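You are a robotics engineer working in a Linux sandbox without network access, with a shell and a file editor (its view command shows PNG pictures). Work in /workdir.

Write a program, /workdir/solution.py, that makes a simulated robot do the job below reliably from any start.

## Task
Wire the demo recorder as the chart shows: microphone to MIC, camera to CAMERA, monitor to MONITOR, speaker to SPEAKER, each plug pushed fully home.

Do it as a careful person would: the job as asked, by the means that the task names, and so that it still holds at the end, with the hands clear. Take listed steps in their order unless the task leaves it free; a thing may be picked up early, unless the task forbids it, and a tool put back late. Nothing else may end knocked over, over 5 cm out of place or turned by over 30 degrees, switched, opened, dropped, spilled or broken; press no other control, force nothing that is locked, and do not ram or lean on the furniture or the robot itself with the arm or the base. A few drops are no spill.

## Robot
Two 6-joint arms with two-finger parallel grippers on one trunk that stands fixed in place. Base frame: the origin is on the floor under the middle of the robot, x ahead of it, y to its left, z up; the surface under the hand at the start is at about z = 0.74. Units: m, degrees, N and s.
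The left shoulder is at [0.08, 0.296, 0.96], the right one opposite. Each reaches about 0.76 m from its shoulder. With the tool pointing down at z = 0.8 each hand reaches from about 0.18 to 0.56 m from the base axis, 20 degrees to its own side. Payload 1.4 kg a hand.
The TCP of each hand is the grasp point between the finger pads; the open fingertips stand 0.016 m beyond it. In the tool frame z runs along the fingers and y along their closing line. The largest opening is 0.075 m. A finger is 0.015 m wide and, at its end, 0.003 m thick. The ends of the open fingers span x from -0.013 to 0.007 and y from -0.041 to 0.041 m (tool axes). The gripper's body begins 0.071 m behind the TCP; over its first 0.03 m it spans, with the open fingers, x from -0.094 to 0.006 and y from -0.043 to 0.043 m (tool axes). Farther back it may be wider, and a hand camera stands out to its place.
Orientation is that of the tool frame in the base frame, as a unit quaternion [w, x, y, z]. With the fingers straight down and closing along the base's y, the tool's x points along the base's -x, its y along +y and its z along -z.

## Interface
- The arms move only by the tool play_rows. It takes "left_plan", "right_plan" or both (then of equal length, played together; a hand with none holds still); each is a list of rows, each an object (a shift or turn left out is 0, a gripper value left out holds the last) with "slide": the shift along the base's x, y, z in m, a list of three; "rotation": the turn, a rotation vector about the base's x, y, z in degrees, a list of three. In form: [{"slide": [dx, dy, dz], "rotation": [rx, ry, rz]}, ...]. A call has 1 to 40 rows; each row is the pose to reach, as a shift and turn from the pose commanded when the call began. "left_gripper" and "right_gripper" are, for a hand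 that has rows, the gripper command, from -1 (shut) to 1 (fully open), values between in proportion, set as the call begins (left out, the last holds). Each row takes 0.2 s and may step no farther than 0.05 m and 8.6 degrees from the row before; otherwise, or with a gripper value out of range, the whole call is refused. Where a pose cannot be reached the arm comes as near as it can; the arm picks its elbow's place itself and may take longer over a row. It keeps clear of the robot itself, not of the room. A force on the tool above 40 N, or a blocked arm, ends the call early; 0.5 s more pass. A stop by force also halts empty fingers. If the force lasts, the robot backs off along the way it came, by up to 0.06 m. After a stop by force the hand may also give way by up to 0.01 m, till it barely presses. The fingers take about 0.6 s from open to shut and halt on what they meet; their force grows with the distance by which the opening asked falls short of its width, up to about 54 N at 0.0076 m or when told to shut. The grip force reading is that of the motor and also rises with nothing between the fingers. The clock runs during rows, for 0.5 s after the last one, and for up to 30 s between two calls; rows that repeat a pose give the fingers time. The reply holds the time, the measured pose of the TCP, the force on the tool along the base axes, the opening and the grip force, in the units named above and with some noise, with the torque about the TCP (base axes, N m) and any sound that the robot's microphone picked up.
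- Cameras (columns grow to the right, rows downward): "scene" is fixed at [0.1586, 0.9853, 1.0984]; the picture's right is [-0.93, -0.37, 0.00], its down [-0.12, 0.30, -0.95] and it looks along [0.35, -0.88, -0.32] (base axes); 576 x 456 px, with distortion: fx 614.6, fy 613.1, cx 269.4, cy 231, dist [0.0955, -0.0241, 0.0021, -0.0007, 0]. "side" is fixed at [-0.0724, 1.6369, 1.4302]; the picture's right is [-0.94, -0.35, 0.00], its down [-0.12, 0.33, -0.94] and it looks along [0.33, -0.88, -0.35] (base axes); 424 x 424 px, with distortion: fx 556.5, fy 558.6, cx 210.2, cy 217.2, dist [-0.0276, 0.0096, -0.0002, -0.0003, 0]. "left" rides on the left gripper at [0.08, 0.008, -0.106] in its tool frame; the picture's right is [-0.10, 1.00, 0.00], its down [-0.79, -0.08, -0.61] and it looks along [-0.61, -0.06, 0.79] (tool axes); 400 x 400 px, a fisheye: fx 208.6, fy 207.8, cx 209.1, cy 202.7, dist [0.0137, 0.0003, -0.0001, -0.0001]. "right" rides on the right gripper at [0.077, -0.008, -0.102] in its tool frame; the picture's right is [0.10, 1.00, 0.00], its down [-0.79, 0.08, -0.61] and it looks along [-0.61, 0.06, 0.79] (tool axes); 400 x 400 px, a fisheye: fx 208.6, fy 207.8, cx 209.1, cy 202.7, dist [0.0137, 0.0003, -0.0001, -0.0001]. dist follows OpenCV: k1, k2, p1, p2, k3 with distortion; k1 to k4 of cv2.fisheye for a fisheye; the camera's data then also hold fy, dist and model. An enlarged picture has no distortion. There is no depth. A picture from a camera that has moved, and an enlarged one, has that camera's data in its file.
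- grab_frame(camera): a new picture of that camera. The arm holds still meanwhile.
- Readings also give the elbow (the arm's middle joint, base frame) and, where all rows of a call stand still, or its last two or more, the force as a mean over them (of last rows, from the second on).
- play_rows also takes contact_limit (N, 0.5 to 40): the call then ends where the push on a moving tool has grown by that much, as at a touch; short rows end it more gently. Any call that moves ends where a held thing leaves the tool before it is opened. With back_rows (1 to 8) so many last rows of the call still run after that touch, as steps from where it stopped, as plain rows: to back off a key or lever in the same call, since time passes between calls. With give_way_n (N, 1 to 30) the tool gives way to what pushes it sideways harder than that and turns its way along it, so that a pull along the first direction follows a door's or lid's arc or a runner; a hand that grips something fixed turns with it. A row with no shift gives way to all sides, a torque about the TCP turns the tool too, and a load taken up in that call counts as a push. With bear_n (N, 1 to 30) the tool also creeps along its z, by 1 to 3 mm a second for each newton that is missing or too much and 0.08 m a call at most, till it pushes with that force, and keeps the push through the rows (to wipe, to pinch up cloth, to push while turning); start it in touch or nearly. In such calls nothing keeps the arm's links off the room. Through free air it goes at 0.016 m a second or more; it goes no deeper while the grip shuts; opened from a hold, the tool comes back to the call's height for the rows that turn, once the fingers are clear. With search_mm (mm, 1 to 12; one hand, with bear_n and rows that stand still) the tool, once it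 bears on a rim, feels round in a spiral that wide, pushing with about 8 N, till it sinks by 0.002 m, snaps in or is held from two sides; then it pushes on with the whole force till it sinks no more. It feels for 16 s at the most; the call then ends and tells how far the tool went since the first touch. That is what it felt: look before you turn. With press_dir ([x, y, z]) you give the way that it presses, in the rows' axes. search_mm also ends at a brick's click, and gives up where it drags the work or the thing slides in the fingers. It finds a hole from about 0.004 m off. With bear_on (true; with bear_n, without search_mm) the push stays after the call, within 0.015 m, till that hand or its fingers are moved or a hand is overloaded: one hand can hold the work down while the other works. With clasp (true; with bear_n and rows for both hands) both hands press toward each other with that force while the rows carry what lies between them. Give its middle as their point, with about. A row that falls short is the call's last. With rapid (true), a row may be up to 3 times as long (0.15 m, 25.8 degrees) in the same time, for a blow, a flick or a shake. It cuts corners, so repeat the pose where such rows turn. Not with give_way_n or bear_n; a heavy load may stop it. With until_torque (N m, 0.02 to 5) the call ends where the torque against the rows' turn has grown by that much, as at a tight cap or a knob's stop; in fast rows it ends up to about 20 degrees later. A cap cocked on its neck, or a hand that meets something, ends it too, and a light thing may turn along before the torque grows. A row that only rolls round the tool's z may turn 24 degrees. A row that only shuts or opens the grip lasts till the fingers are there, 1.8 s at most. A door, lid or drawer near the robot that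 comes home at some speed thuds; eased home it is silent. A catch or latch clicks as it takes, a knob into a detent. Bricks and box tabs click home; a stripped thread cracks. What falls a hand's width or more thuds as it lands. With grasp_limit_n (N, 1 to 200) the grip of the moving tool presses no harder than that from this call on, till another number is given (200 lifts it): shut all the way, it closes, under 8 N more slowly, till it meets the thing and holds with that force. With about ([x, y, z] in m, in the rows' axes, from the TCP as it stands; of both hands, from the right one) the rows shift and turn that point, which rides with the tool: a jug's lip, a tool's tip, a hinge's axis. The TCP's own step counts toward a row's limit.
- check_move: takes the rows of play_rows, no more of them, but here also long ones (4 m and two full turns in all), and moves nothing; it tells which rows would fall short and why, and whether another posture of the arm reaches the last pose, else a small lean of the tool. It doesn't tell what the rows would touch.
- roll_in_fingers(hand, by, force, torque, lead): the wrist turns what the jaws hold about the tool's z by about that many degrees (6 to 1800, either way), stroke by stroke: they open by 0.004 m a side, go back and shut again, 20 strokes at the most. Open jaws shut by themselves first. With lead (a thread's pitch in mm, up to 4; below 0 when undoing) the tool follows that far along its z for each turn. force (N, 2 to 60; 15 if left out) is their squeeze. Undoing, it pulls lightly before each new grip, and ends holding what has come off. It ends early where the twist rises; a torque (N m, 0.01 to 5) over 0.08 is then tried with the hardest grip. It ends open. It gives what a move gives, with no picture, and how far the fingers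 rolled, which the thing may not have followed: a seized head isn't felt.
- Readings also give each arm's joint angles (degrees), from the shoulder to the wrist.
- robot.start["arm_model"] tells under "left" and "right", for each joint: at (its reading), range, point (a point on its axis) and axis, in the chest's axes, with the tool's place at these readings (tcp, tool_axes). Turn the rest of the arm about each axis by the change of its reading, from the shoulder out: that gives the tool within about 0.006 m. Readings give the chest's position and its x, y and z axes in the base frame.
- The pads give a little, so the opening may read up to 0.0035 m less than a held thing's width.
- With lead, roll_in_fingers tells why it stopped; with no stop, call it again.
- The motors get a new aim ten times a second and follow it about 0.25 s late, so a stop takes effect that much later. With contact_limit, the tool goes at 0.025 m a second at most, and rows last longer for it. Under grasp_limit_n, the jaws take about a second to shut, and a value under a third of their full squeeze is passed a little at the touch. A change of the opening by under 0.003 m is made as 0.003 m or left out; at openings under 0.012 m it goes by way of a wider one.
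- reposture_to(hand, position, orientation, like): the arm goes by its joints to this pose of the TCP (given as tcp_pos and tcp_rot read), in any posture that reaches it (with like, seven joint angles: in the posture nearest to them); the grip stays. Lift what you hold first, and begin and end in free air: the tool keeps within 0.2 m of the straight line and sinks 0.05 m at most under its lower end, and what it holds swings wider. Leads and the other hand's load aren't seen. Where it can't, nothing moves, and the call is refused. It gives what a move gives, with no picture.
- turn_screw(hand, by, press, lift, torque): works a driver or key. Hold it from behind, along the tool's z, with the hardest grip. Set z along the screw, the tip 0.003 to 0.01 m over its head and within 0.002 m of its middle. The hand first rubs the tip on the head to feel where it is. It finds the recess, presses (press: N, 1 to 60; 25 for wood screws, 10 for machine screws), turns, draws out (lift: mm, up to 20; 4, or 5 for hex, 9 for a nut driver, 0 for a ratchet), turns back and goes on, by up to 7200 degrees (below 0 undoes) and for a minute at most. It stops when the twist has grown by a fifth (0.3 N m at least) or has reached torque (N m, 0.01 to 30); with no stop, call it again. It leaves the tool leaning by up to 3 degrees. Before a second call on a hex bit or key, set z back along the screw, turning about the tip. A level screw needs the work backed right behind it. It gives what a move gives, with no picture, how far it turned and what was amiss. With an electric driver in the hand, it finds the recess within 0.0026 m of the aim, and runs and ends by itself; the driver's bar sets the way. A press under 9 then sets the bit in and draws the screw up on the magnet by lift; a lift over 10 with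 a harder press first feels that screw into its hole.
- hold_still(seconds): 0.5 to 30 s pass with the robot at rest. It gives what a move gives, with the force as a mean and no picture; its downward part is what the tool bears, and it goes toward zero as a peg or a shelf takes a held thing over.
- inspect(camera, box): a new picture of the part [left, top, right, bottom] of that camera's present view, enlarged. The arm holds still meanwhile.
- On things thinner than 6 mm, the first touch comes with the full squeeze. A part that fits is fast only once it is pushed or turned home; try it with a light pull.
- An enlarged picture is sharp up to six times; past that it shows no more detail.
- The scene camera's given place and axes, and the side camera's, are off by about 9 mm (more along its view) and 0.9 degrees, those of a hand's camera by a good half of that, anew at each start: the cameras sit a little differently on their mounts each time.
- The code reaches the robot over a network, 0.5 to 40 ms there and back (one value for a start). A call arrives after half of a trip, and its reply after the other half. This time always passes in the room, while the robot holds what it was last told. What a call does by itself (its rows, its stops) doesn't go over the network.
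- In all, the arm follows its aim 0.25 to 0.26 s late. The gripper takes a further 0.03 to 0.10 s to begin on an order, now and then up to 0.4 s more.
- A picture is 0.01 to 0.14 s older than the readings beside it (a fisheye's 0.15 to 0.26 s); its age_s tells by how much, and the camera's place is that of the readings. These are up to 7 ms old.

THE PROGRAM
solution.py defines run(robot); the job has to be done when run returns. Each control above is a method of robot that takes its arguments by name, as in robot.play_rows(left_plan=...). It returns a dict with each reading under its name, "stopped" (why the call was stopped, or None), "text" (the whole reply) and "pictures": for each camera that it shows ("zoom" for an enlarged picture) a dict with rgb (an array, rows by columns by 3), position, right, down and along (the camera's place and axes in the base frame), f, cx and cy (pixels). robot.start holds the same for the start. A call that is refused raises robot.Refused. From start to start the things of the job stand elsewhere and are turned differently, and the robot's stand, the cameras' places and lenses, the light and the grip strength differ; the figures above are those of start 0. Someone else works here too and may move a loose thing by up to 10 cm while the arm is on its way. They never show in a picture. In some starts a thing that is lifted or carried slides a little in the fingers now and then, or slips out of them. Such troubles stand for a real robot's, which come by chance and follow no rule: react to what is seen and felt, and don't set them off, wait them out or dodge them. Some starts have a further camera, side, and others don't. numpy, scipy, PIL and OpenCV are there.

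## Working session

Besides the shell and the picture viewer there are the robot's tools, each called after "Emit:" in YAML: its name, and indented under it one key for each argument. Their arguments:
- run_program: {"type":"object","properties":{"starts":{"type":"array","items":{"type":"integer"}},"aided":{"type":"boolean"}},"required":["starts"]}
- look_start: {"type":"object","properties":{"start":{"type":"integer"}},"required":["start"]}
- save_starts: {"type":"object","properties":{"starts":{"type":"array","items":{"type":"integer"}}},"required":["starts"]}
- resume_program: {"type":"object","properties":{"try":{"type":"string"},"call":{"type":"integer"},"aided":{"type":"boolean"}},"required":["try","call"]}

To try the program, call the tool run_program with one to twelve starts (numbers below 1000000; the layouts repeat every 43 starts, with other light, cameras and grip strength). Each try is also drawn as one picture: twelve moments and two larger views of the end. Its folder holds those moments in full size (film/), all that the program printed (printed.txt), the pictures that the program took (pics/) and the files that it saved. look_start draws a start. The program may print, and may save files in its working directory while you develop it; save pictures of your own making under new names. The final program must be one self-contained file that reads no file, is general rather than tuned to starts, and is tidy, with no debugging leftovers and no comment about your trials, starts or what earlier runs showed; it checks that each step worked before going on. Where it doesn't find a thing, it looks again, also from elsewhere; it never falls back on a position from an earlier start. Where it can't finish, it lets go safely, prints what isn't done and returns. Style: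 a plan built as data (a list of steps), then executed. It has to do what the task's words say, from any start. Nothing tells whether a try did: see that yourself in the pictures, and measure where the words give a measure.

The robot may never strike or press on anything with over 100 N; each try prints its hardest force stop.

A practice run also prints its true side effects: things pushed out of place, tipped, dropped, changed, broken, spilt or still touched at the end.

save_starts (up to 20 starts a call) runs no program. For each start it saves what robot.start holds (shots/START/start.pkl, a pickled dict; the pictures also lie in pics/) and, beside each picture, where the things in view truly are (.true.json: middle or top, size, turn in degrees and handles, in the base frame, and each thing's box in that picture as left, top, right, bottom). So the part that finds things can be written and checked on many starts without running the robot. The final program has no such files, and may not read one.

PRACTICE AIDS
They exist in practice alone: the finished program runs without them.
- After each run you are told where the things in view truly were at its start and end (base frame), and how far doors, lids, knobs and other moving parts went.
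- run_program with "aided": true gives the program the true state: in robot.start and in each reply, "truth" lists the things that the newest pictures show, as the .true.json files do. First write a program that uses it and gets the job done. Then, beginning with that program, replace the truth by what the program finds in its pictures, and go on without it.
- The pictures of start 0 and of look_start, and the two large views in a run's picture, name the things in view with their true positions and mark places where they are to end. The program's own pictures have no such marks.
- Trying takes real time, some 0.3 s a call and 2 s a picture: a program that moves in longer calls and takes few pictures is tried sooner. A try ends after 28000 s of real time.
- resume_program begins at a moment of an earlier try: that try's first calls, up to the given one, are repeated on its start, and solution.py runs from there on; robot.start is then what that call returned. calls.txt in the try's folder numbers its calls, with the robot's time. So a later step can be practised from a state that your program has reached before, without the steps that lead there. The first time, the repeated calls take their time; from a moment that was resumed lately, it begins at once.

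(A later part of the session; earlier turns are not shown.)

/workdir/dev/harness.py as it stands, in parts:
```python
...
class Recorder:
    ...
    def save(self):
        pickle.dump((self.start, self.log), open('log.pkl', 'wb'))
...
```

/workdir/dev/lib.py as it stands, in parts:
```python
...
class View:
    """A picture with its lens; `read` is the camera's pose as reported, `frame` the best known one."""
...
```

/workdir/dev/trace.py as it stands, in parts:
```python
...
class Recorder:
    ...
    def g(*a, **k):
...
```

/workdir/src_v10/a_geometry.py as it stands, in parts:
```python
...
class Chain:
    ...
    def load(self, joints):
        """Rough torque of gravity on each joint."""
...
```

```bash
cd /workdir; sed -n 251,740p src/e_job.py
```

```text
        patch = level(0, 0.42 * arm.side, 0.003, 0), (-0.16, 0.3), (-0.16, 0.16)
        views = [arm.zoom((x, 0.42 * arm.side, 0), 0.14) for x in (-0.03, 0.19)]
        own, other = (np.max([plastic_on(view, lead, self.masked(arm, view), *patch) for view in views], axis=0) > 0.6
                      for lead in (step.lead, step.neighbour))
        other = streaks(other)
        apart = cv2.distanceTransform(np.uint8(~other), cv2.DIST_L2, 3)
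        contacts = np.argwhere(streaks(own & (apart > 2.5)) & (apart < 8))
        return len(contacts) > 20 and np.linalg.norm(contacts - np.argwhere(other)[0], axis=1).min() > 50

    # -- taking and laying down

    def choose_grasp(self, arm, lead, plug, ways, pitches, rolls, skews, spare=0.005):
        """The least awkward free and reachable pose of the grip on a lying plug, or None.

        A way to take it is the grip's heading on the plug and its place along that.
        """
        arm.narrow(self.span(lead))
        options, stubborn = itertools.product(ways, pitches, rolls, skews), 14 if lead.body[0] > 0.02 else 45

        def awkwardness(option):
            (flip, along), _, roll, skew = option
            return 15 * (flip and abs(along) > 0.008) + 2.5 * abs(roll) + abs(skew) + 2.5 * max(0, abs(skew) - stubborn)

        for (flip, along), pitch, roll, skew in sorted(options, key=awkwardness):
            x, y, _ = apply(plug, (along, 0, 0))
            grip = on_bench(grip_pose(x, y, 0, heading_of(plug) + flip + skew, pitch, roll), self.span(lead))
            if all(arm.suits(raised(grip, height), self.span(lead), 0.004, spare) for height in (0, 0.04, 0.07)):
                return grip
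        return None

    def any_grasp(self, arm, lead, plug):
        """A pose of the grip in which a plug can at least be moved, from its front if that can be done."""
        grip = self.choose_grasp(arm, lead, plug, ((180, 0), behind(HOLDS[0]), (180, 0.01), (180, -0.011)),
                                 (-24, -32, -12, 0, 10, 17, -45), (0, 12, -12, 20, -20),
                                 (0, 7, -7, 14, -14, 21, -21, 32, -32, 38, -38, 45, -45))
        if grip is None:
            raise Trouble(f"the {lead.colour} plug is out of reach")
        return raised(grip, 0.0065 * self.cramped)

    @staticmethod
    def span(lead):
        return lead.body[0] + 0.016

    @staticmethod
    def holds(arm, lead):
        return abs(arm.opening + 0.0014 - lead.body[0]) < 0.0016

    def take(self, arm, lead, plug, grip):
        """Picks a plug up from the bench."""
        skew, self.cramped = abs(plug[:2, 0] @ grip[:2, 1]), False
        arm.travel(raised(grip, 0.03), opening=self.span(lead) + 0.03 * max(0, skew - 0.36))
        arm.locate()
        view = arm.zoom(plug[:3, 3], 0.04)
        seen, agreed = fit_lying(view, lead, plug, 0.4 * ON_BENCH, arm.hidden(view, 0.001), (8, 16, 24))
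        if agreed < 0.35:
            raise Trouble("the plug is no longer there")
        if agreed > 0.6:
            (pitch, roll), heading = np.arcsin(seen[2, :2]) / DEG, heading_of(plug)
            roll *= 0.65 * (lead.body[0] != lead.body[1] and 12 < abs(roll) < 50)
            grip = (resting(lead, *seen[:2, 3], heading, pitch * (pitch < -5), roll)
                    @ inverse(resting(lead, *plug[:2, 3], heading)) @ grip)
            if roll:
                grip = max(grip, on_bench(grip, arm.opening), key=lambda one: one[2, 3])
        arm.go(raised(grip, 0.012), raised(grip, -0.002), stride=0.01, touching=True)
        if gap(arm.grip, grip)[2] > 0.003:
            raise Cramped("something lies under the fingers")
        arm.set_opening(0)
        if arm.opening > lead.body[0] + 0.0015 + 0.03 * skew * (skew > 0.4):
            raise Cramped("the fingers closed on more than the plug")
        self.from_behind = plug[:2, 0] @ grip[:2, 0] > 0
        ends = np.outer((RELIEF_END - 0.008, 0, BODY_END + lead.pin_length), unit(np.r_[grip[:2, 0], 0]))
        arm.carried = apply(GRIP_IN_TOOL @ inverse(grip), plug[:3, 3] + (ends if self.from_behind else -ends))
        arm.go(raised(grip, 0.035))
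        if arm.opening < lead.body[1] - 0.003:
            raise Trouble("the fingers did not get the plug")

    def tip_over(self, arm, lead, grip):
        """Rolls a flat plug that stands between the open fingers onto a broad face, each time to the other side."""
        self.tipping, touch = -self.tipping, (arm.opening - lead.body[1]) / 2
        arc = ((0, 0.013), (touch, 0.014), (touch + 0.011, 0.018), (touch + 0.024, 0.019))
        for way in (self.tipping, -self.tipping):
            path = arm.route([pose(way * aside * grip[:3, 1]) @ raised(grip, up) for aside, up in arc], 0.004, 0.003)
            if path is not None:
                return arm.drive(path)

    def lay_down(self, arm, lead):
        """Lowers the hand to the bench where it is, lets go, sees that the plug lies flat, and rises."""
        grip, upright = on_bench(arm.grip, self.span(lead)), 0.009 < arm.opening < lead.body[0] - 0.006
        arm.go(raised(grip, 0.012), raised(grip, 0.001), stride=0.015, touching=True)
        arm.set_opening(self.span(lead) + 0.008)
        self.last_seen[lead] = grip[:2, 3]
        if upright:
            self.tip_over(arm, lead, grip)
        arm.rise(0.06)

    def lay_at(self, arm, lead, ways):
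        """Carries the held plug along the first of these ways (lists of poses) that is free, and lays it down."""
        for *vias, end in ways:
            end = on_bench(end, self.span(lead))
            if all(arm.suits(raised(end, height), self.span(lead) + 0.008, spare=0.007) for height in (0, 0.03)):
                path = arm.route(vias + [raised(end, 0.03)])
                if path is not None:
                    arm.drive(path)
                    return self.lay_down(arm, lead)
        raise Trouble("there is no room to lay the plug down")

    def turn_round(self, arm, step, plug):
        """Lays a plug where and so that it can be taken from behind; each time further round, as it springs back."""
        grip = self.any_grasp(arm, step.lead, plug)
        heading, pitch, roll = arm.numbers(grip)[3:]
        side, (*stop, wanted) = step.side, step.stage
        via = (-0.14, side * max(side * plug[1, 3], side * stop[1] + 0.1))
        if not step.first or abs(heading_of(plug)) < 135:
            via = stop
        ahead = arm.azimuth(stop)
        self.take(arm, step.lead, plug, grip)
        wanted = ahead + wrap(wanted - ahead) * 0.8 ** self.turns[step] + 180 * (not self.from_behind)
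        self.turns[step] += 1
        self.lay_at(arm, step.lead, ([arm.nearest(*via, 0.05, (heading + end) / 2, min(pitch, -20), arm.opening),
                                      grip_pose(*stop, 0, end, pitch, roll)]
                                     for end in np.linspace(ahead + wrap(wanted - ahead), ahead, 26)))

    def lay_out(self, arm, lead, places, heading):
        """Hangs the held lead at these places, its cable leaving the plug at about this heading, and lays it down."""
        way, heading, skipped = [arm.grip], heading + 180 * self.from_behind, 0
        offset = grip_pose(0.04 if self.from_behind else -0.04, 0, 0, 0, -24)
        options = sorted(itertools.product(range(0, 61, 12), (1, 0.85, 0.7, 0.5, 0)),
                         key=lambda option: option[0] - 60 * option[1])
        for place in places:
            ahead = arm.azimuth(place)
            frames = [grip_pose(*place, ahead, lean) @ level(0, 0, 0, share * wrap(heading - ahead))
                      for lean, share in options] + [pose(place, (way[-1] @ inverse(offset))[:3, :3])]
            found = list(itertools.islice((one for one in frames @ offset if arm.suits(one, lead.body[0], 0.014, 0.012)
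                                           and arm.route([*way[1:], one], 0.016)), 1))
            way, skipped = way + found, 0 if found else skipped + 1
            if skipped > 2:
                break
        if skipped:
            raise Trouble("there is no way to lay the lead out")
        arm.go(*way[1:], stride=0.016)
        self.lay_down(arm, lead)

    def lay_in_lane(self, arm, lead):
        """Lifts the held lead clear of the bench, carries it past the robot's stand, and lays it in the hand's lane."""
        (x, y), ((ahead, height), (*end, along), heading) = arm.grip[:2, 3], LANES[arm.name]
        laying = apply(level(*end, 0, along), LAYING)
        if arm.clearance(arm.grip, arm.opening) < 0.02:
            arm.travel(arm.nearest(x, y, 0.12, *arm.numbers(arm.grip)[3:5], arm.opening, 0.014))
        lift = [(x + 0.05, y, 0.14), (ahead + 0.07, y, 0.23), (ahead + 0.08, y, height), (ahead, y, height),
                (ahead, (y + laying[0, 1]) / 2, height)]
        self.lay_out(arm, lead, [*lift, *laying], heading)

    def lay_aside(self, arm, lead, clear_of):
        """Lifts a whole lead off the bench by its near plug, and lays it out straight, away from a place."""
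        self.lifts[lead] += 1
        plug = self.find_plug(arm, lead, arm.side, True, (-0.06, clear_of[1]))
        x, y = plug[:2, 3]
        rise = arm.side * max(arm.side * y, 0.35)
        lift = [(x + 0.05, (y + rise) / 2, 0.15)]
        if among_devices(plug):
            lift = [(-0.1, y, 0.1), (-0.09, y, 0.33), (-0.05, rise, 0.33)]
        lane = pose((-0.1, arm.side * (0.5 if abs(clear_of[1]) < 0.44 else 0.36), 0))
        self.take(arm, lead, plug, self.any_grasp(arm, lead, plug))
        self.lay_out(arm, lead, [*lift, (0.06, rise, 0.31), *apply(lane, LAYING)], 0)

    # -- putting a plug in

    def choose_hold(self, arm, step, depth):
        """The best hold in which the arm has room to push the plug on from where its tip is so deep in the socket."""
        lead, socket = step.lead, socket_pose(step.socket)
        arm.narrow(self.span(lead))
        rolls = step.rolls if lead.body[0] == lead.body[1] else (0,)
        holds = [hold._replace(roll=roll) for hold in HOLDS for roll in rolls
                 if hold.short <= 0.6 * max(0, lead.pin_length - max(depth, 0))]
        for spare, hold in itertools.product((0.013, 0.011, 0.009, 0.006, 0.003, -0.004), holds):
            grips = (socket @ pose(end * AHEAD) @ inverse(held_in(hold) @ tip_of(lead, hold.roll))
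                     for end in (depth, lead.pin_length - hold.short))
            if all(arm.suits(grip, self.span(lead), -0.004, spare) for grip in grips):
                return hold
        raise Trouble("the arm has no room before the socket")

    def carry(self, arm, step, hold):
        """Brings the held plug over the open bench near its socket; a first plug draws the lead after it."""
        start, end, side = arm.grip[1, 3], socket_pose(step.socket)[1, 3], step.side
        if self.home_ground(arm):
            end = min(end, 0.08)
        front = arm.nearest(-0.1, end + 0.025 * side, 0.06, 0, -30 + 0.6 * hold.pitch, arm.opening)
        if step.track is None or side * (start - end) < 0.08:
            return arm.travel(front)
        x, z = step.track
        way = [(x, y, z, side * max(-95, side * arm.azimuth((x, y)) - 100), -10 + hold.pitch)
               for y in (start - 0.03 * side, end)] + [(max(x, -0.085), end, min(z, 0.1), -30 * side, -15 + hold.pitch)]
        arm.go(*(arm.nearest(*stop, arm.opening) for stop in way), front)

    def see_hold(self, arm, lead, hold, held, view, grip, spread):
        """The plug's pose in the grip, from a picture of it in the fingers."""
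        hidden, best = arm.hidden(view, 0.0005), (held, 0)
        for pitch in (0, 10, -10, 20, -20):
            plug, agreed = fit_plug(view, lead, grip @ pose(turn=(0, pitch * DEG, 0)) @ held, spread, hidden,
                                    (0.003, 0.002, 0.001, 0.001))
            if agreed > best[1] + 0.15:
                best = inverse(grip) @ plug, agreed
            if best[1] > 0.8:
                break
        held, agreed = best
        *_, high, roll, rise, turn = gap(np.eye(4), inverse(held_in(hold)) @ held) / (1, 1, 1, DEG, DEG, DEG)
        square = np.hypot(roll, turn) < 9 and -(15 if agreed > 0.8 else 9) < rise < 9 and abs(high) < 0.005
        if agreed < 0.5 or not square:
            raise Trouble("the plug has slid in the fingers")
        return held

    def feel(self, arm, tip):
        """The true pose of the plug's tip while the arm bends under its push."""
        for least, search in itertools.product((4, 3), (0.015, 0.03, 0.009)):
            grip = arm.grip_under_load(least, search)
            if grip is not None:
                return grip @ tip
        raise Trouble("the panel is out of sight")

    def push(self, arm, tip, seen, places, forces):
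        """Leads the plug's tip, level, from where it was seen through these places, pushing with these forces."""
        bend, path = arm.grip @ tip @ inverse(seen), [arm.joints]
        strains = [arm.strain((arm.grip @ tip)[:3, 3], force) for force in forces]
        for place in places:
            path.append(arm.joints_for(bend @ pose(place) @ inverse(tip), path[-1])[0])
        try:
            arm.follow(np.add(arm.led(path[1:]), strains))
        except Trouble as stop:
            raise Missed(stop) from None

    def stand_off(self, arm, tip, place):
        """Brings the plug's tip to a place: level if the arm has room for that, else nose down or farther on."""
        options = [(grip_pose(x, *place[1:], 0, pitch) @ inverse(tip), spare) for pitch in (0, -6, -12, -20, -30)
                   for x, spare in ((place[0], 0.014), (max(place[0], -0.017), 0.003))]
        goal = next((grip for grip, spare in options if arm.suits(grip, arm.opening, 0.004, spare)), options[0][0])
        path = abs(gap(goal, arm.grip)[1]) < 0.07 and arm.route([goal], 0.008)
        if path:
            arm.drive(path)
        else:
            arm.travel(goal)

    def touch(self, arm, lead, tip, place):
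        """Brings the plug's tip straight up to a place on the panel and sets it on lightly; its pose there."""
        for distance in (0.026, 0.016, 0.006):
            self.stand_off(arm, tip, place - distance * AHEAD)
            if distance < 0.02:
                arm.locate(0.007)
        if not self.holds(arm, lead):
            raise Trouble("the plug has slipped out")
        self.push(arm, tip, arm.grip @ tip, place + np.outer(np.arange(-3, 4) * 0.001, AHEAD),
                  np.outer((0, 0, 0, 0, 1, 2.5, FORCES[0]), AHEAD))
        return self.feel(arm, tip)

    def measure_hold(self, arm, step, hold, held):
        """Where the plug truly sits in the grip: seen against the bench, and its tip touched on the panel."""
        lead, above = step.lead, socket_pose(step.socket)[:3, 3] + (0, 0, 0.01)
        if not self.holds(arm, lead):
            raise Trouble("the plug has slipped out")
        view, grip = arm.zoom(apply(arm.grip @ held, (0.004, 0, 0)), 0.032), arm.grip
        held = self.see_hold(arm, lead, hold, held, view, grip, IN_FINGERS)
        for _ in range(3):
            seen = self.touch(arm, lead, held @ tip_of(lead, hold.roll), above)[:3, 3]
            arm.relax()
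            clear = 0.005 < seen[2] - SOCKET_HEIGHT < 0.02
            if clear:
                held = self.see_hold(arm, lead, hold, held @ pose(-seen[0] * AHEAD), view, grip,
                                     (0.0003, *IN_FINGERS[1:]))
            if clear and seen[0] < 0.0045:
                return held
            above = above + (0, 0, 0.8 * (SOCKET_HEIGHT + 0.01 - seen[2]))
        raise Missed("the plug's tip did not meet the panel")

    def enter(self, arm, lead, tip, centre):
        """Feels for the socket with the plug's tip until that sinks in; its pose then."""
        share, aim = np.linspace(0, 1, 36), centre
        spiral = np.sin(np.pi * share)[:, None] * np.c_[0 * share, np.cos(24 * share), np.sin(24 * share)]
        for radius in (0.0025, 0.003, 0.004, 0.004, 0.006, 0.009):
            seen = self.touch(arm, lead, tip, aim)
            miss = (seen[:3, 3] - centre) * ACROSS
            if seen[0, 3] < lead.entry and np.linalg.norm(miss) < radius:
                with suppress(Missed):
                    self.push(arm, tip, seen, centre + radius * spiral, np.outer([2.5] * 35 + [FORCES[0]], AHEAD))
                seen = self.feel(arm, tip)
            if seen[0, 3] > lead.entry and np.linalg.norm((seen[:3, 3] - centre) * ACROSS) < 0.006:
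                return seen
            aim = aim - 0.7 * miss
            arm.relax()
        raise Missed("the plug did not find the socket")

    def press_home(self, arm, step, hold, tip, seen):
        """Feeds the plug in with no more force than it takes, rocking it where it sticks, till it snaps home.

        The snap can come a little before the end, so the push goes on till the plug sinks no more.
        """
        centre = socket_pose(step.socket)[:3, 3] + DROOP
        level_now, held_force, stride = 0, FORCES[0], 0.003
        deepest = step.lead.pin_length + (-hold.short - 0.004 if hold.short else 0.005)
        for _ in range(40):
            force, depth, snapped = FORCES[level_now], seen[0, 3], arm.heard_snap
            if snapped:
                forces = np.outer([np.clip(force, 15, STEADY_FORCE)] * 2, AHEAD)
            elif force > STEADY_FORCE:
                aside = (0, 0, 2 * (level_now % 3 - 1) * (force == FORCES[-1]))
                forces = np.outer((18, force, force, force, 16), AHEAD) + aside
            else:
                forces = force * AHEAD + (ROCKING if force > 12 else ROCKING[:1])
            places = centre + (depth + stride) * AHEAD + np.outer(forces[:, 0] - held_force, BENDING)
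            held_force = 0
            with suppress(Missed):
                self.push(arm, tip, seen, places, forces)
                held_force = forces[-1, 0]
            seen = self.feel(arm, tip)
            sunk = seen[0, 3] - depth
            stride = 0.002 if arm.heard_snap else np.clip(1.3 * sunk, 0.002, 0.006)
            level_now += sunk < 0.0012 and not arm.heard_snap
            if seen[0, 3] > 0.003:
                self.lodged.add(step)
            elif force > 12 and step not in self.lodged:
                arm.relax()
                raise Missed("the plug stood on the socket's rim")
            if snapped and sunk < 0.0006 or level_now == len(FORCES) or seen[0, 3] > deepest:
                break
        arm.relax()

    def insert(self, arm, step, hold, held):
        """Carries the held plug to its socket, finds that with its tip, and pushes the plug in."""
        centre, arm.heard_snap = socket_pose(step.socket)[:3, 3] + DROOP, False
        for tries_left in (2, 1, 0):
            self.carry(arm, step, hold)
            try:
                held = self.measure_hold(arm, step, hold, held)
                tip = held @ tip_of(step.lead, hold.roll)
                return self.press_home(arm, step, hold, tip, self.enter(arm, step.lead, tip, centre))
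            except Missed:
                if not tries_left:
                    raise
                tip = held @ tip_of(step.lead, hold.roll)
                self.stand_off(arm, tip, (arm.grip @ tip)[:3, 3] - 0.025 * AHEAD)

    def let_go(self, arm, step):
        """Leaves the plug in its socket; True if it is home."""
        arm.set_opening(self.span(step.lead))
        x, y, z, heading, pitch, _ = arm.numbers(arm.grip)
        arm.go(arm.nearest(x - 0.02, y, z + 0.05, heading, pitch, arm.opening))
        return is_home(self.seen_in_socket(arm, step), arm.heard_snap)

    def seen_in_socket(self, arm, step):
        """The pose of the plug that sticks in the step's socket, or None."""
        lead, home, fits = step.lead, socket_pose(step.socket) @ pose((-BODY_END, 0, 0)), [(None, 0)]
        for x, aside, z, pitch in ((-0.075, 0, 0.095, -18), (-0.06, -0.015, 0.11, -28), (-0.04, 0.015, 0.12, -32)):
            try:
                arm.travel(arm.nearest(x, home[1, 3] + aside, z, 0, pitch), FULL_OPENING)
            except Trouble:
                continue
            if not arm.locate(0.007):
                continue
            view = arm.zoom(apply(home, (-0.01, 0, 0)), 0.045)
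            for out in np.arange(0, lead.pin_length, 0.006):
                fits.append(fit_plug(view, lead, home @ pose(-out * AHEAD), IN_SOCKET, arm.hidden(view, 0.001)))
            if max(agreed for _, agreed in fits) > 0.8:
                break
        plug, agreed = max(fits, key=lambda result: result[1])
        return plug if agreed > 0.55 else None

    def push_again(self, arm, step, plug):
        """Takes a plug that sticks in its socket and pushes it home."""
        hold = self.choose_hold(arm, step, (plug @ tip_of(step.lead))[0, 3])
        grip = pose(plug[:3, 3], hold.roll * DEG * AHEAD) @ inverse(held_in(hold))
        tip = held_in(hold) @ tip_of(step.lead, hold.roll)
        arm.travel(raised(grip, 0.03), self.span(step.lead))
        for height in (0.008, 0):
            arm.locate()
            arm.go(raised(grip, height), stride=0.008)
        arm.set_opening(0)
        if not self.holds(arm, step.lead):
            raise Trouble("the fingers did not get the plug")
        arm.heard_snap = False
        self.press_home(arm, step, hold, tip, self.feel(arm, tip))

    # -- the steps of the plan

    def put_down(self, arm, lead):
        """Lays the held plug on the bench, where the arm has room to take it again."""
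        x, y, _, heading = arm.numbers(arm.grip)[:4]
        if self.home_ground(arm) and y > 0.02:
            if lead in self.plugged:
                y = 0
            else:
                with suppress(Trouble):
                    return self.lay_in_lane(arm, lead)
        self.lay_at(arm, lead, ([grip_pose(np.clip(x, -0.14, limit), y, 0, heading, pitch)]
                                for pitch in (0, -12, -24, -32)
                                for limit in (-0.1 if abs(y) < 0.33 else x, -0.085, -0.07)))

    def recover(self, arm, step):
        """After a mishap: lays down what the hand holds, or leaves it in its socket, and lifts the hand."""
        with suppress(Trouble):
            arm.relax()
        if arm.holding and step not in self.lodged and not self.cramped:
            with suppress(Trouble):
                self.put_down(arm, step.lead)
        if arm.holding:
            self.last_seen[step.lead] = arm.grip[:2, 3]
        arm.set_opening(max(arm.opening, self.span(step.lead)))
        arm.rise(max(0.005, 0.07 - arm.grip[2, 3]))

    def fetch(self, arm, step):
        """One try at fetching a lead; True once it is seen to lie in its lane."""
        if step.lead in self.plugged:
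            return True
        plug = self.find_plug(arm, step.lead, arm.side, True, (-0.06, 0.36 * arm.side))
        if plug[0, 3] < 0 and abs(plug[1, 3] - LANES[arm.name].line[1]) < 0.1:
            return True
        self.take(arm, step.lead, plug, self.any_grasp(arm, step.lead, plug))
        self.lay_in_lane(arm, step.lead)
        return False

    def connect(self, arm, step):
        """One try at putting a plug in; True once it is seen to be home."""
        plug = self.seen_in_socket(arm, step) if step in self.lodged else None
        if plug is not None:
            if is_home(plug, False):
                return True
            self.push_again(arm, step, plug)
            return self.let_go(arm, step)
        self.lodged.discard(step)
        usual = (-0.06, 0.39 * step.side) if step.first else step.stage[:2]
        plug = self.find_plug(arm, step.lead, step.side, step.first, usual)
        if step.first and among_devices(plug) and self.lifts[step.lead] < 5:
            self.lay_aside(arm, step.lead, plug[:2, 3])
            return False
        if step.neighbour and self.lifts[step.neighbour] < 3:
            if self.in_the_way(arm, step, plug) or self.crossed(arm, step):
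                self.lay_aside(arm, step.neighbour, plug[:2, 3])
                return False
            self.lifts[step.neighbour] = 3
        hold = self.choose_hold(arm, step, -0.006)
        grip = self.choose_grasp(arm, step.lead, plug, [behind(hold)], hold.pitch + np.array((0, 5, -3)), [0],
                                 (0, 7, -7, 14, -14, 21, -21), 0.014)
        if grip is None or plug[2, 2] < 0.5 or self.cramped or step.first and abs(heading_of(plug)) > 145:
            self.turn_round(arm, step, plug)
            return False
        pinched = inverse(grip) @ level(*grip[:2, 3], step.lead.body[1] / 2, heading_of(grip))
        held = pinched @ pose(hold.pinch * AHEAD)
        self.take(arm, step.lead, plug, grip)
        if not self.holds(arm, step.lead):
            raise Trouble("the plug has turned in the fingers")
        self.insert(arm, step, hold, held)
        return self.let_go(arm, step)

    def carry_out(self, step):
        """Carries out one step of the plan, beginning it anew after a mishap."""
        arm, trouble, plugging = self.arms[step.hand], Trouble("it did not get there"), isinstance(step, Connect)
        if plugging and not step.first and step.lead not in self.plugged:
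            raise Trouble("the lead's other plug is not in")
        if arm.name not in self.ready:
            self.calibrate(arm)
        for other in self.arms.values():
            if other is not arm:
                self.park(other)
        self.cramped = False
        for _ in range(10):
            try:
                if (self.connect if plugging else self.fetch)(arm, step):
                    break
            except Trouble as mishap:
                trouble, self.cramped = mishap, isinstance(mishap, Cramped)
                with suppress(Trouble):
                    self.recover(arm, step)
        else:
            raise trouble
        if plugging:
            y = socket_pose(step.socket)[1, 3]
            self.obstacles.append(((-0.05, 0), (y - 0.011, y + 0.011), (0.03, 0.048)))
            self.last_seen.pop(step.lead, None)
            self.plugged.add(step.lead)

    def park(self, arm):
        """Swings an arm to its side, high over the bench and clear of the devices."""
        if arm.side * arm.tool_read[1, 3] > 0.38 and arm.tool_read[2, 3] > BENCH_HEIGHT + 0.17:
            if arm.clearance(arm.grip, arm.opening) > 0.02:
                return
        for x, y, z in ((0.28, 0.45, 0.95), (0.06, 0.57, 0.95), (0.2, 0.42, 0.97)):
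            grip = inverse(arm.row) @ grip_pose(x, arm.side * y, z, 20 * arm.side, -32)
            if arm.suits(grip, FULL_OPENING, 0.03):
                with suppress(Trouble):
                    return arm.travel(grip, FULL_OPENING)
```

```bash
cd /workdir; cat dev/t_gr.py; ls shots | tr '\n' ' '; ls shots/58 shots/58/pics; python3 - <<'E'
from PIL import Image
import glob
fs=sorted(glob.glob('/workdir/shots/58/pics/*.png'))
ims=[Image.open(f).convert('RGB') for f in fs]
W=sum(i.width for i in ims);H=max(i.height for i in ims)
m=Image.new('RGB',(W,H));x=0
for i in ims: m.paste(i,(x,0));x+=i.width
m.save('/workdir/out/m1.png');print(fs)
E
```

```text
from lib import *
import pickle,sys,glob,json,lib,inspect
src=inspect.getsource(lib.guess_rows).replace("    rows = []\n","    return sorted(guesses,reverse=True)[:1]\n    rows = []\n")
exec(src.replace('def guess_rows','def top'))
for s in sys.argv[1:]:
    d=pickle.load(open(f'/workdir/shots/{s}/start.pkl','rb')); o=[]
    for names in (['scene'],['left'],['right'],['side'],['scene','left','right']):
        if all(n in d['pictures'] for n in names): o.append('%s %.2f (%d %d %d)'%((names[0][:2]+'+'*(len(names)>1),)+(lambda g:(g[0],g[1]*1e3,g[2]*1e3,g[3]))(top([View(d['pictures'][n]) for n in names])[0])))
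    print(s,*o)
    if s=='58':
        v=View(d['pictures']['scene']); p=v.project(apply(level(0.364,0.343,0.74,45),[(0.02,0.09,0.069),(0.09,0.09,0.069),(0.02,-0.09,0.069),(0.055,-0.06,0.072),(-0.05,0.45,0)])); print(p.round(),[v.rgb[int(y),int(x)] for x,y in p])
        print({k:np.round(d['pictures']['scene'][k],3) for k in ('position','along')})
0 1 10 1000 1001 1002 101 11 12 13 14 15 16 17 18 19 2 20 21 22 23 24 25 26 27 28 29 3 30 31 32 33 34 35 36 37 38 39 4 40 41 42 43 5 5000 53 58 6 7 77777 8 82 86 9 96 shots/58:
pics
start.pkl

shots/58/pics:
000_left.json
000_left.png
000_left.true.json
000_right.json
000_right.png
000_right.true.json
000_scene.json
000_scene.png
000_scene.true.json
000_side.json
000_side.png
000_side.true.json
['/workdir/shots/58/pics/000_left.png', '/workdir/shots/58/pics/000_right.png', '/workdir/shots/58/pics/000_scene.png', '/workdir/shots/58/pics/000_side.png']
```

View /workdir/out/m1.png

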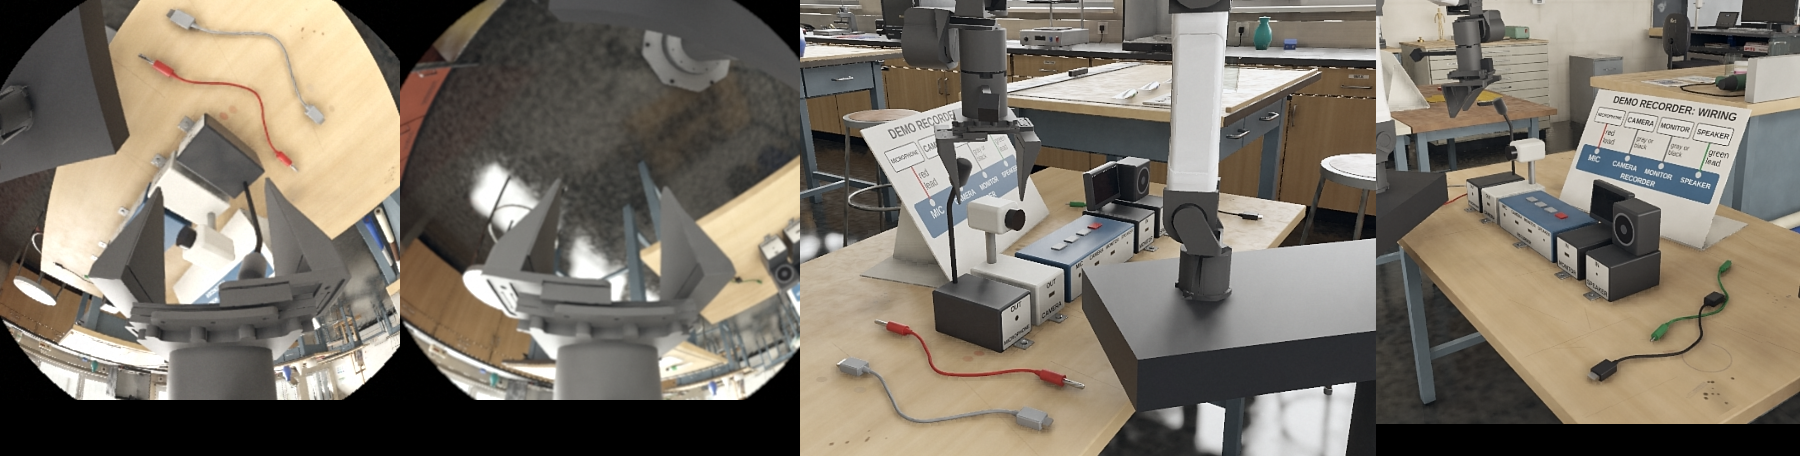

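```bash
cd /workdir/dev; OMP_NUM_THREADS=1 python3 t_gr.py 58 15 101 10 53 96 39 82 0 1; python3 - <<'E'
import json
d=json.load(open('/workdir/shots/58/pics/000_scene.true.json'))
print(type(d), (d if isinstance(d,list) else d.keys()).__repr__()[:1500])
E
```

```text
58 sc 0.12 (355 375 0) le 0.03 (300 409 0) ri 0.00 (510 -350 0) si 0.73 (365 340 45) sc+ 0.13 (315 334 42)
[[253. 250.]
 [218. 242.]
 [305. 219.]
 [281. 219.]
 [136. 421.]] [array([163., 168., 174.], dtype=float32), array([142., 123.,  96.], dtype=float32), array([64., 75., 88.], dtype=float32), array([183., 185., 187.], dtype=float32), array([145., 141., 137.], dtype=float32)]
{'position': array([-0.617,  0.622,  1.204]), 'along': array([ 0.908, -0.223, -0.354])}
15 sc 0.28 (380 300 48) le 0.05 (300 399 0) ri 0.00 (554 135 0) si 0.03 (365 260 0) sc+ 0.28 (380 300 48)
101 sc 0.71 (375 345 45) le 0.76 (350 340 42) ri 0.00 (600 -5 0) si 0.04 (505 -195 -48) sc+ 1.31 (365 345 45)
10 sc 1.04 (355 340 45) le 0.00 (265 439 75) ri 0.73 (345 294 48) si 0.51 (350 304 48) sc+ 1.30 (350 330 45)
53 sc 0.68 (355 345 48) le 0.00 (345 514 12) ri 0.99 (345 310 48) si 0.45 (380 359 45) sc+ 1.28 (350 324 51)
96 sc 1.33 (390 369 45) le 0.00 (345 514 12) ri 0.03 (585 -205 -66) si 0.59 (334 395 45) sc+ 1.33 (390 369 45)
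39 sc 0.96 (380 304 45) le 0.81 (365 359 48) ri 0.00 (-150 -800 75) si 0.84 (380 310 48) sc+ 1.06 (385 304 45)
82 sc 0.34 (400 330 48) le 0.64 (370 359 45) ri 0.00 (595 25 -45) si 0.04 (360 324 51) sc+ 0.84 (375 355 42)
0 sc 0.10 (540 -300 0) le 0.23 (439 74 -3) ri 0.79 (425 30 0) si 0.09 (545 -295 0) sc+ 0.83 (425 30 0)
1 sc 1.13 (429 -10 3) le 0.17 (405 59 0) ri 0.73 (464 30 -9) si 0.24 (434 -40 0) sc+ 1.44 (439 0 6)
<class 'dict'> dict_keys(['time_s', 'things'])
```

```bash
cd /workdir/dev; python3 - <<'E'
import json
d=json.load(open('/workdir/shots/58/pics/000_side.true.json'))
for t in d['things']: print({k:v for k,v in t.items() if k in('name','middle','top','turn','size','turn_deg')}, list(t.keys()))
E
```

```text
{'name': 'red microphone lead'} ['name', 'centre', 'corners', 'top_z', 'box']
{'name': 'red microphone plug', 'size': [0.015, 0.015, 0.072]} ['name', 'centre', 'size', 'yaw', 'tilt', 'foot_top_z']
{'name': 'red microphone plug', 'size': [0.015, 0.015, 0.072]} ['name', 'centre', 'size', 'yaw', 'tilt', 'foot_top_z']
{'name': 'grey video lead'} ['name', 'centre', 'corners', 'top_z', 'box']
{'name': 'grey video plug', 'size': [0.021, 0.012, 0.051]} ['name', 'centre', 'size', 'yaw', 'tilt', 'foot_top_z']
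{'name': 'grey video plug', 'size': [0.021, 0.012, 0.051]} ['name', 'centre', 'size', 'yaw', 'tilt', 'foot_top_z']
{'name': 'black video lead'} ['name', 'centre', 'corners', 'top_z', 'box']
{'name': 'black video plug', 'size': [0.021, 0.012, 0.051]} ['name', 'centre', 'size', 'yaw', 'tilt', 'foot_top_z', 'box']
{'name': 'black video plug', 'size': [0.021, 0.012, 0.051]} ['name', 'centre', 'size', 'yaw', 'tilt', 'foot_top_z', 'box']
{'name': 'green speaker lead'} ['name', 'centre', 'corners', 'top_z', 'box']
{'name': 'green speaker plug', 'size': [0.012, 0.012, 0.056]} ['name', 'centre', 'size', 'yaw', 'tilt', 'foot_top_z', 'box']
{'name': 'green speaker plug', 'size': [0.012, 0.012, 0.056]} ['name', 'centre', 'size', 'yaw', 'tilt', 'foot_top_z', 'box']
```

```bash
cd /workdir/dev; cat > t_gr2.py <<'E'
from lib import *
import pickle,sys,glob,json,lib,inspect,os
src=inspect.getsource(lib.guess_rows).replace("    rows = []\n","    return sorted(guesses,reverse=True)[:1]\n    rows = []\n")
exec(src.replace('def guess_rows','def top'))
for s in sys.argv[1:] or sorted(os.listdir('/workdir/shots'),key=int):
    d=pickle.load(open(f'/workdir/shots/{s}/start.pkl','rb')); o=[]
    for names in (['scene','left','right'],['scene','left','right','side']):
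        if all(n in d['pictures'] for n in names): o.append('%.2f(%d %d %d)'%((lambda g:(g[0],g[1]*1e3,g[2]*1e3,g[3]))(top([View(d['pictures'][n]) for n in names])[0])))
    print(s,*o,end=' | ',flush=True)
E
OMP_NUM_THREADS=1 timeout 550 python3 t_gr2.py
```

```text
0 0.83(425 30 0) 0.83(425 30 0) | 1 1.44(439 0 6) 1.59(434 -15 6) | 2 1.35(444 39 0) 1.94(444 30 0) | 3 0.78(444 5 0) 0.78(444 5 0) | 4 0.77(434 109 -3) 0.79(434 109 -3) | 5 0.65(454 -60 0) 0.68(454 -60 0) | 6 0.67(454 -40 3) 0.67(454 -40 3) | 7 1.36(434 64 -3) 1.37(434 64 -3) | 8 2.19(500 30 3) 2.40(500 30 3) | 9 2.40(444 -70 -3) 2.41(444 -70 -3) | 10 1.30(350 330 45) 1.69(350 320 48) | 11 1.99(495 20 3) 2.05(490 25 3) | 12 0.97(449 30 3) 1.44(449 20 3) | 13 0.40(464 179 -30) 1.39(444 20 0) | 14 0.95(439 74 3) 0.98(439 74 3) | 15 0.28(380 300 48) 0.31(380 300 48) | 16 1.22(485 25 0) 2.09(490 30 0) | 17 0.99(520 125 0) 1.15(520 120 0) | 18 1.21(434 25 3) 1.21(434 25 3) | 19 2.08(449 -10 3) 2.28(449 -10 3) | 20 0.97(439 -20 3) 1.73(439 -25 3) | 21 1.85(449 44 3) 1.85(449 44 3) | 22 0.79(439 0 6) 0.79(439 0 6) | 23 1.63(500 -60 3) 1.64(500 -60 3) | 24 0.52(434 25 -3) 0.52(434 25 -3) | 25 1.26(510 59 -3) 1.59(505 49 -3) | 26 1.17(434 30 3) 1.48(439 25 3) | 27 1.49(485 10 6) 1.53(490 15 0) | 28 1.74(449 -25 3) 1.88(444 -30 3) | 29 0.25(454 -20 3) 0.25(454 -20 3) | 30 0.84(454 30 0) 1.26(444 20 3) | 31 2.04(444 79 0) 2.48(439 74 0) | 32 0.47(444 15 0) 0.47(444 15 0) | 33 1.79(439 25 3) 1.80(439 25 3) | 34 0.71(480 49 0) 1.02(480 54 0) | 35 0.20(464 69 -3) 0.20(464 69 -3) | 36 0.16(454 -5 0) 0.36(444 5 0) | 37 0.74(420 104 0) 0.74(420 104 0) | 38 1.25(449 39 -3) 1.25(449 39 -3) | 39 1.06(385 304 45) 1.89(380 310 45) | 40 1.36(454 114 0) 1.37(454 114 0) | 41 1.07(449 39 -3) 1.28(449 34 -3) | 42 0.93(475 -70 0) 1.29(485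 -75 -3) | 43 1.25(449 89 -3) 1.25(449 89 -3) | 53 1.28(350 324 51) 1.47(350 324 51) | 58 0.13(315 334 42) 0.75(365 340 45) | 82 0.84(375 355 42) 0.86(375 350 45) | 86 0.97(444 59 0) 0.97(444 59 0) | 96 1.33(390 369 45) 1.59(390 365 45) | 101 1.31(365 345 45) 1.31(365 345 45) | 1000 1.35(500 34 3) 1.52(500 34 3) | 1001 0.69(444 20 0) 1.27(444 20 0) | 1002 1.80(449 44 3) 1.80(449 44 3) | 5000 0.48(464 44 -3) 0.50(464 44 -3) | 77777 1.87(434 15 0) 2.04(439 15 0) | 
```

```bash
cd /workdir; cat tools/ed.py; cat dev/t_seq.py | head -60; cat dev/trace.py | head -90
```

```text
A,B,C,D,J,Z=['/workdir/src/'+n for n in('a_geometry.py','b_panels.py','c_arm.py','d_plugs.py','e_job.py','z_run.py')]
T='/workdir/dev/trace.py'
def sub(path, old, new):
    s=open(path).read(); assert s.count(old)==1,(path,old,s.count(old)); open(path,'w').write(s.replace(old,new))
def method(path, name, new):
    """replace a whole method/function by new text"""
    import re
    s=open(path).read(); m=re.search(r'^( *)def %s\(.*?(?=^\1(?:def|@|# --|class)|^\S|\Z)'%name,s,re.S|re.M); assert m,name
    body=m.group(0); tail=body[len(body.rstrip('\n')):]
    open(path,'w').write(s[:m.start()]+(new.strip('\n')+tail if new.strip() else '')+s[m.end():])
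# kinematic dry run of the left-handed plan with perception stubbed
from t_g import *
import os, lib, replay, glob, time
def put(arm,joints):
    T=arm.chain.forward(joints)[0]; r=arm.readings
    r[arm.name+'_tcp_pos']=T[:3,3]; r[arm.name+'_tcp_rot']=np.roll(Rotation.from_matrix(T[:3,:3]).as_quat(),1)
    q=np.zeros(7); q[arm.chain.used]=joints/DEG; r[arm.name+'_joint angles']=q
def S(T): 
    h,d,r=Rotation.from_matrix(T[:3,:3]).as_euler('ZYX',degrees=True); return '(%d %d %d|%d %d %d)'%(*np.round(T[:3,3]*1000),round(h),round(-d),round(r))
def why(arm,goals,stride=0.016):
    stops=[arm.numbers(arm.grip)]; q=arm.joints; o=[]
    for goal in map(arm.numbers,goals):
        length=max(np.linalg.norm((goal-stops[-1])[:3]),0.27*DEG*np.linalg.norm((goal-stops[-1])[3:]))
        stops+=list(np.linspace(stops[-1],goal,int(length/stride)+2)[1:])
    for st in stops[1:]:
        g=grip_pose(*st); q,miss=arm.joints_for(g,q); c,l=arm.clearance(g,arm.opening),arm.leeway(q,arm.opening)
        if miss>0.0005 or c<0.012 or l<0: o.append('%s miss %.1f clear %.0f lee %.0f %s'%(S(g),miss*1e3,c*1e3,l*1e3,(q/DEG).round()))
    return 'WHY '+' / '.join(o[:4])
def dry(args):
    s,seed,verbose=args; out=[]
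    def say(*a):
        if verbose: out.append(' '.join(map(str,a)))
    j=turned(s); rng=np.random.default_rng(seed); W={'plug':None,'lead':None}
    snaps=sorted(glob.glob('/workdir/runs/03[36]_start*/snap_speaker.pkl'))
    if seed:
        d=pickle.load(open(snaps[seed%len(snaps)],'rb'))
        for n,a in j.arms.items():
            a.state=d['arms'][n]['state'].copy(); a.state[STAND]=np.r_[rng.normal(0,0.005,3),np.array([0,0,rng.normal(0,1)])*DEG]
            # keep the mean of the tilt out, so that the row stays level with the stand
    def drive(arm,path,touching=False,opening=None,**k):
        if arm.carried is not None and len(path)>12: say('    path',*[S(arm.model(q)(arm.state)@GRIP_IN_TOOL) for q in path[::max(1,len(path)//7)]],'lee %.0f'%(1e3*min(arm.leeway(q,arm.opening) for q in path)))
        put(arm,path[-1])
        if opening is not None: arm.readings[arm.name+'_width']=opening
    Arm.drive=drive
    Arm.locate=lambda *a,**k:True
    Arm.zoom=lambda *a,**k:None; Arm.look=lambda *a,**k:None; Arm.hidden=lambda *a,**k:None; Arm.register=lambda *a,**k:True
    Arm.calibrate_fingertips=lambda a:(say('  tips',S(a.grip)),True)[1]
    Arm.relax=lambda a:None
    Arm.confirms=lambda a,p:True
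    def so(arm,o,**k): arm.carried=None; arm.readings[arm.name+'_width']=o or W['lead'].body[0]-0.0014
    Arm.set_opening=so
    lib.fit_lying=lambda v,l,p,*a,**k:(p,1.0)
    lib.fit_plug=lambda v,l,p,*a,**k:(p,1.0)
    if not hasattr(Arm,'_go'): Arm._go=Arm.go
    def go(arm,*g,**k):
        if len(g)>4: say('  go',*map(S,g))
        try: return Arm._go(arm,*g,**k)
        except Trouble: out.append(why(arm,g)); raise
    Arm.go=go
    if not hasattr(Arm,'_tr'): Arm._tr=Arm.travel
    def travel(arm,g,*a,**k):
        try: return Arm._tr(arm,g,*a,**k)
        except Trouble: out.append('noway %s>%s %s'%(S(arm.grip),S(g),(arm.joints/DEG).round())); raise
    Arm.travel=travel
    P=plugs(s); loose={l:P[l][0] for l in P}
    def find_plug(arm,lead,side,first,usual):
        W['lead']=lead; p=loose[lead]
        for place in (j.last_seen.get(lead,usual),p[:2,3]): j.look_down(arm,*place,0.1)
        say('  look',S(arm.grip),'at',S(p)); return p
    j.find_plug=find_plug


# ======================= development tracing (not part of the final program)
import pickle, time, os, traceback, functools as _ft
np.set_printoptions(suppress=True, linewidth=200, precision=1)
_LOG = open('trace.txt', 'w'); KEEP = []; _R = {}
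def say(*a): print('%4d' % len(_R['r'].log), *a, file=_LOG, flush=True)
def show(T): return 'None' if T is None else '(%.1f %.1f %.1f | %.1f %.1f %.1f)' % (*T[:3, 3] * 1000, *Rotation.from_matrix(T[:3, :3]).as_euler('ZYX', degrees=True))
def g6(d): return d * [1e3, 1e3, 1e3, 57.3, 57.3, 57.3]
class Recorder:
    def __init__(self, robot, offset=0):
        self._r = robot; self.start = robot.start; self.Refused = robot.Refused; self.log = [None] * offset
    def __getattr__(self, name):
        f = getattr(self._r, name)
        def call(**k):
            r = f(**k); self.log.append((name, k, {a: b for a, b in r.items() if a != 'pictures'}))
            odd = [l for l in r.get('text', '').split('\n') if l and not l.startswith(('clock', 'left_', 'right_', 'chest')) and 'joints allow' not in l and not l.startswith('stops so far')]
            if odd and name not in ('grab_frame', 'inspect', 'check_move'): say('   [%s]' % name, ' | '.join(odd))
            return r
        return call
def keep(tag, view, **k):
    d = dict(view.__dict__); d['rgb'] = cv2.imencode('.jpg', np.uint8(view.rgb), [cv2.IMWRITE_JPEG_QUALITY, 97, cv2.IMWRITE_JPEG_SAMPLING_FACTOR, cv2.IMWRITE_JPEG_SAMPLING_FACTOR_444])[1]
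    if 'hidden' in k: k['hidden'] = np.packbits(k['hidden'])
    KEEP.append(dict(tag=tag, call=len(_R['r'].log), view=d, **k)); return len(KEEP) - 1
def wrap_(owner, name, after=None, before=None):
    f = owner[name] if isinstance(owner, dict) else getattr(owner, name)
    @_ft.wraps(f)
    def g(*a, **k):
        _R.setdefault('stack', []).append(name)
        try:
            c = before(*a, **k) if before else None
            r = f(*a, **k)
            if after: after(r, c, *a, **k)
            return r
        except Trouble as t:
            if not getattr(t, 'said', 0): say('!!', '/'.join(_R['stack']), t); t.said = 1
            raise
        finally: _R['stack'].pop()
    if isinstance(owner, dict): owner[name] = g
    else: setattr(owner, name, g)
def caller(): return _R['stack'][-2] if len(_R['stack']) > 1 else ''
def _fit(r, c, view, lead, guess, spread, hidden, *a, **k):
    i = keep(caller(), view, P=r[0], guess=guess, lead=lead.colour, hidden=hidden, spread=spread)
    say('  fit#%d' % i, caller(), show(r[0]), 'q %.2f' % r[1], 'rel', show(inverse(guess) @ r[0]))
def _spot(r, c, view, lead, hidden):
    i = keep('spot', view, P=r[0][1] if r else None, lead=lead.colour, hidden=hidden); say('  spot#%d' % i, [('%.2f' % s, '%.0f %.0f %.0f' % (*P[:2, 3] * 1000, heading_of(P))) for s, P in r])
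def _reg(r, c, arm, view, *a, **k):
    d = g6(gap(arm.grip, c))
    if not r and caller() not in ('survey', 'take', 'crossed') or caller() in ('find_devices', 'calibrate') or r and k.get('bent') and caller() != 'grip_under_load': say('  reg#%d' % keep('reg', view, hidden=arm.hidden(view, 0.0)), caller(), r, d)
def scene(tag='scene'):
    keep(tag, View(_R['r'].grab_frame(camera='scene')['pictures']['scene']))
def snap(job, name):
    d = dict(job.__dict__); d.pop('robot'); d['calls'] = len(_R['r'].log)
    d['arms'] = {n: {k: (dict(v.__dict__) if k == 'chain' else v) for k, v in a.__dict__.items() if k != 'robot'} for n, a in job.arms.items()}
    d['turns'] = Counter(); d['done'] = list(_R.get('done', [])); d['plugged'] = [l.colour for l in job.plugged]; d['lodged'] = [s.socket for s in job.lodged]; d['lifts'] = {k.colour: v for k, v in job.lifts.items()}; d['last_seen'] = {k.colour: v for k, v in job.last_seen.items()}
    if not os.path.exists(f'snap_{name}.pkl'): pickle.dump(d, open(f'snap_{name}.pkl', 'wb'))
def restore(job, path):
    d = pickle.load(open(path, 'rb')); _R['r'].log = [None] * d.pop('calls')
    for n, v in d['arms'].items():
        c = Chain.__new__(Chain); c.__dict__.update(v['chain']); v['chain'] = c
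        a = Arm.__new__(Arm); a.__dict__.update(v); a.robot = _R['r']; d['arms'][n] = a
    _R['done'] = d.pop('done'); PLAN = [s for s in (LEFT_HANDED_PLAN if d['row'][1, 0] > 0.4 else TWO_HANDED_PLAN) if isinstance(s, Connect)]; d['plugged'] = {s.lead for s in PLAN if s.lead.colour in d['plugged']}; d['lodged'] = {s for s in PLAN if s.socket in d['lodged']}; d['last_seen'] = {s.lead: d['last_seen'][s.lead.colour] for s in PLAN if s.lead.colour in d['last_seen']}
    d['lifts'] = Counter({s.lead: d.get('lifts', {}).get(s.lead.colour, 0) for s in PLAN})
    d.setdefault('cramped', False); d.setdefault('turns', Counter()); d.setdefault('from_behind', False); [a.__dict__.setdefault('carried', None) for a in d['arms'].values()]; d.setdefault('tipping', globals().get('TIP', 1)); job.__dict__.update(d); job.robot = _R['r']
G = globals()
wrap_(G, 'fit_plug', _fit); wrap_(G, 'spot_plugs', _spot)
wrap_(G, 'guess_rows', lambda r, c, v: say('  rows', [show(x) for x in r]))
wrap_(Arm, 'register', _reg, lambda arm, *a, **k: arm.grip)
wrap_(Arm, 'calibrate_fingertips', lambda r, c, arm: say('  tips', r, g6(arm.state[MOUNT])))
for n in ('go', 'travel', 'grip_under_load'): wrap_(Arm, n)
def _lag(r, c, arm, path, touching=False, **k):
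    d = (path[-1] - arm.joints) / DEG
    if not touching and abs(d).max() > 2.2: say('  LAG', '/'.join(_R['stack'][-4:]), d, arm.reading('force'))
wrap_(Arm, 'drive', _lag)
wrap_(Wiring, 'tip_over', lambda r, c, job, arm, *a: (say(' tipped', show(arm.grip)), keep('tipped', arm.look())))
for n in ('find_devices', 'identify', 'survey', 'look_down', 'insert', 'carry', 'lay_down', 'let_go', 'park', 'push_again', 'connect', 'fetch', 'stand_off'): wrap_(Wiring, n)
wrap_(Wiring, 'see_hold', lambda r, c, *a: say(' hold', show(r)))
wrap_(Wiring, 'measure_hold')
wrap_(Wiring, 'crossed', lambda r, c, *a: say(' crossed', r))
wrap_(Wiring, 'in_the_way', lambda r, c, *a: say(' in the way', r))
wrap_(Wiring, 'lay_aside', lambda r, c, job, arm, lead, p: (say(' laid aside', show(arm.grip)), job.survey(arm, lead, (-0.05, arm.side * 0.45), 0.17)))
wrap_(Wiring, 'seen_in_socket', lambda r, c, *a: say(' in socket', show(r)))
wrap_(Wiring, 'calibrate', lambda r, c, job, arm: (say('calibrated', arm.name, 'row', show(job.row)), snap(job, 'cal_' + arm.name)))
def nm(step): return getattr(step, 'socket', 'fetch_' + step.lead.colour)
wrap_(Wiring, 'carry_out', lambda r, c, job, step: (say('DONE' if isinstance(step, Connect) else 'FETCHED', nm(step)), _R.setdefault('done', []).append(nm(step))), lambda job, step: (say('== step', nm(step)), snap(job, nm(step))))
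wrap_(Wiring, 'choose_hold', lambda r, c, job, arm, step, depth: say(' use', r, 'room %.1f' % (1000 * arm.room(socket_pose(step.socket) @ pose(depth * AHEAD) @ inverse(held_in(r) @ tip_of(step.lead, r.roll)), job.span(step.lead)))))
wrap_(Wiring, 'lay_out', lambda r, c, job, arm, *a: (say(' laid out', show(arm.grip)), scene()))
wrap_(Wiring, 'find_plug', lambda r, c, *a: say(' plug', show(r)))
wrap_(Wiring, 'take', lambda r, c, job, arm, lead, plug, grip: say(' took at', show(grip), 'w %.1f' % (arm.opening * 1000)))
wrap_(Wiring, 'turn_round', lambda r, c, job, arm, *a: say(' laid', show(arm.grip)))
```

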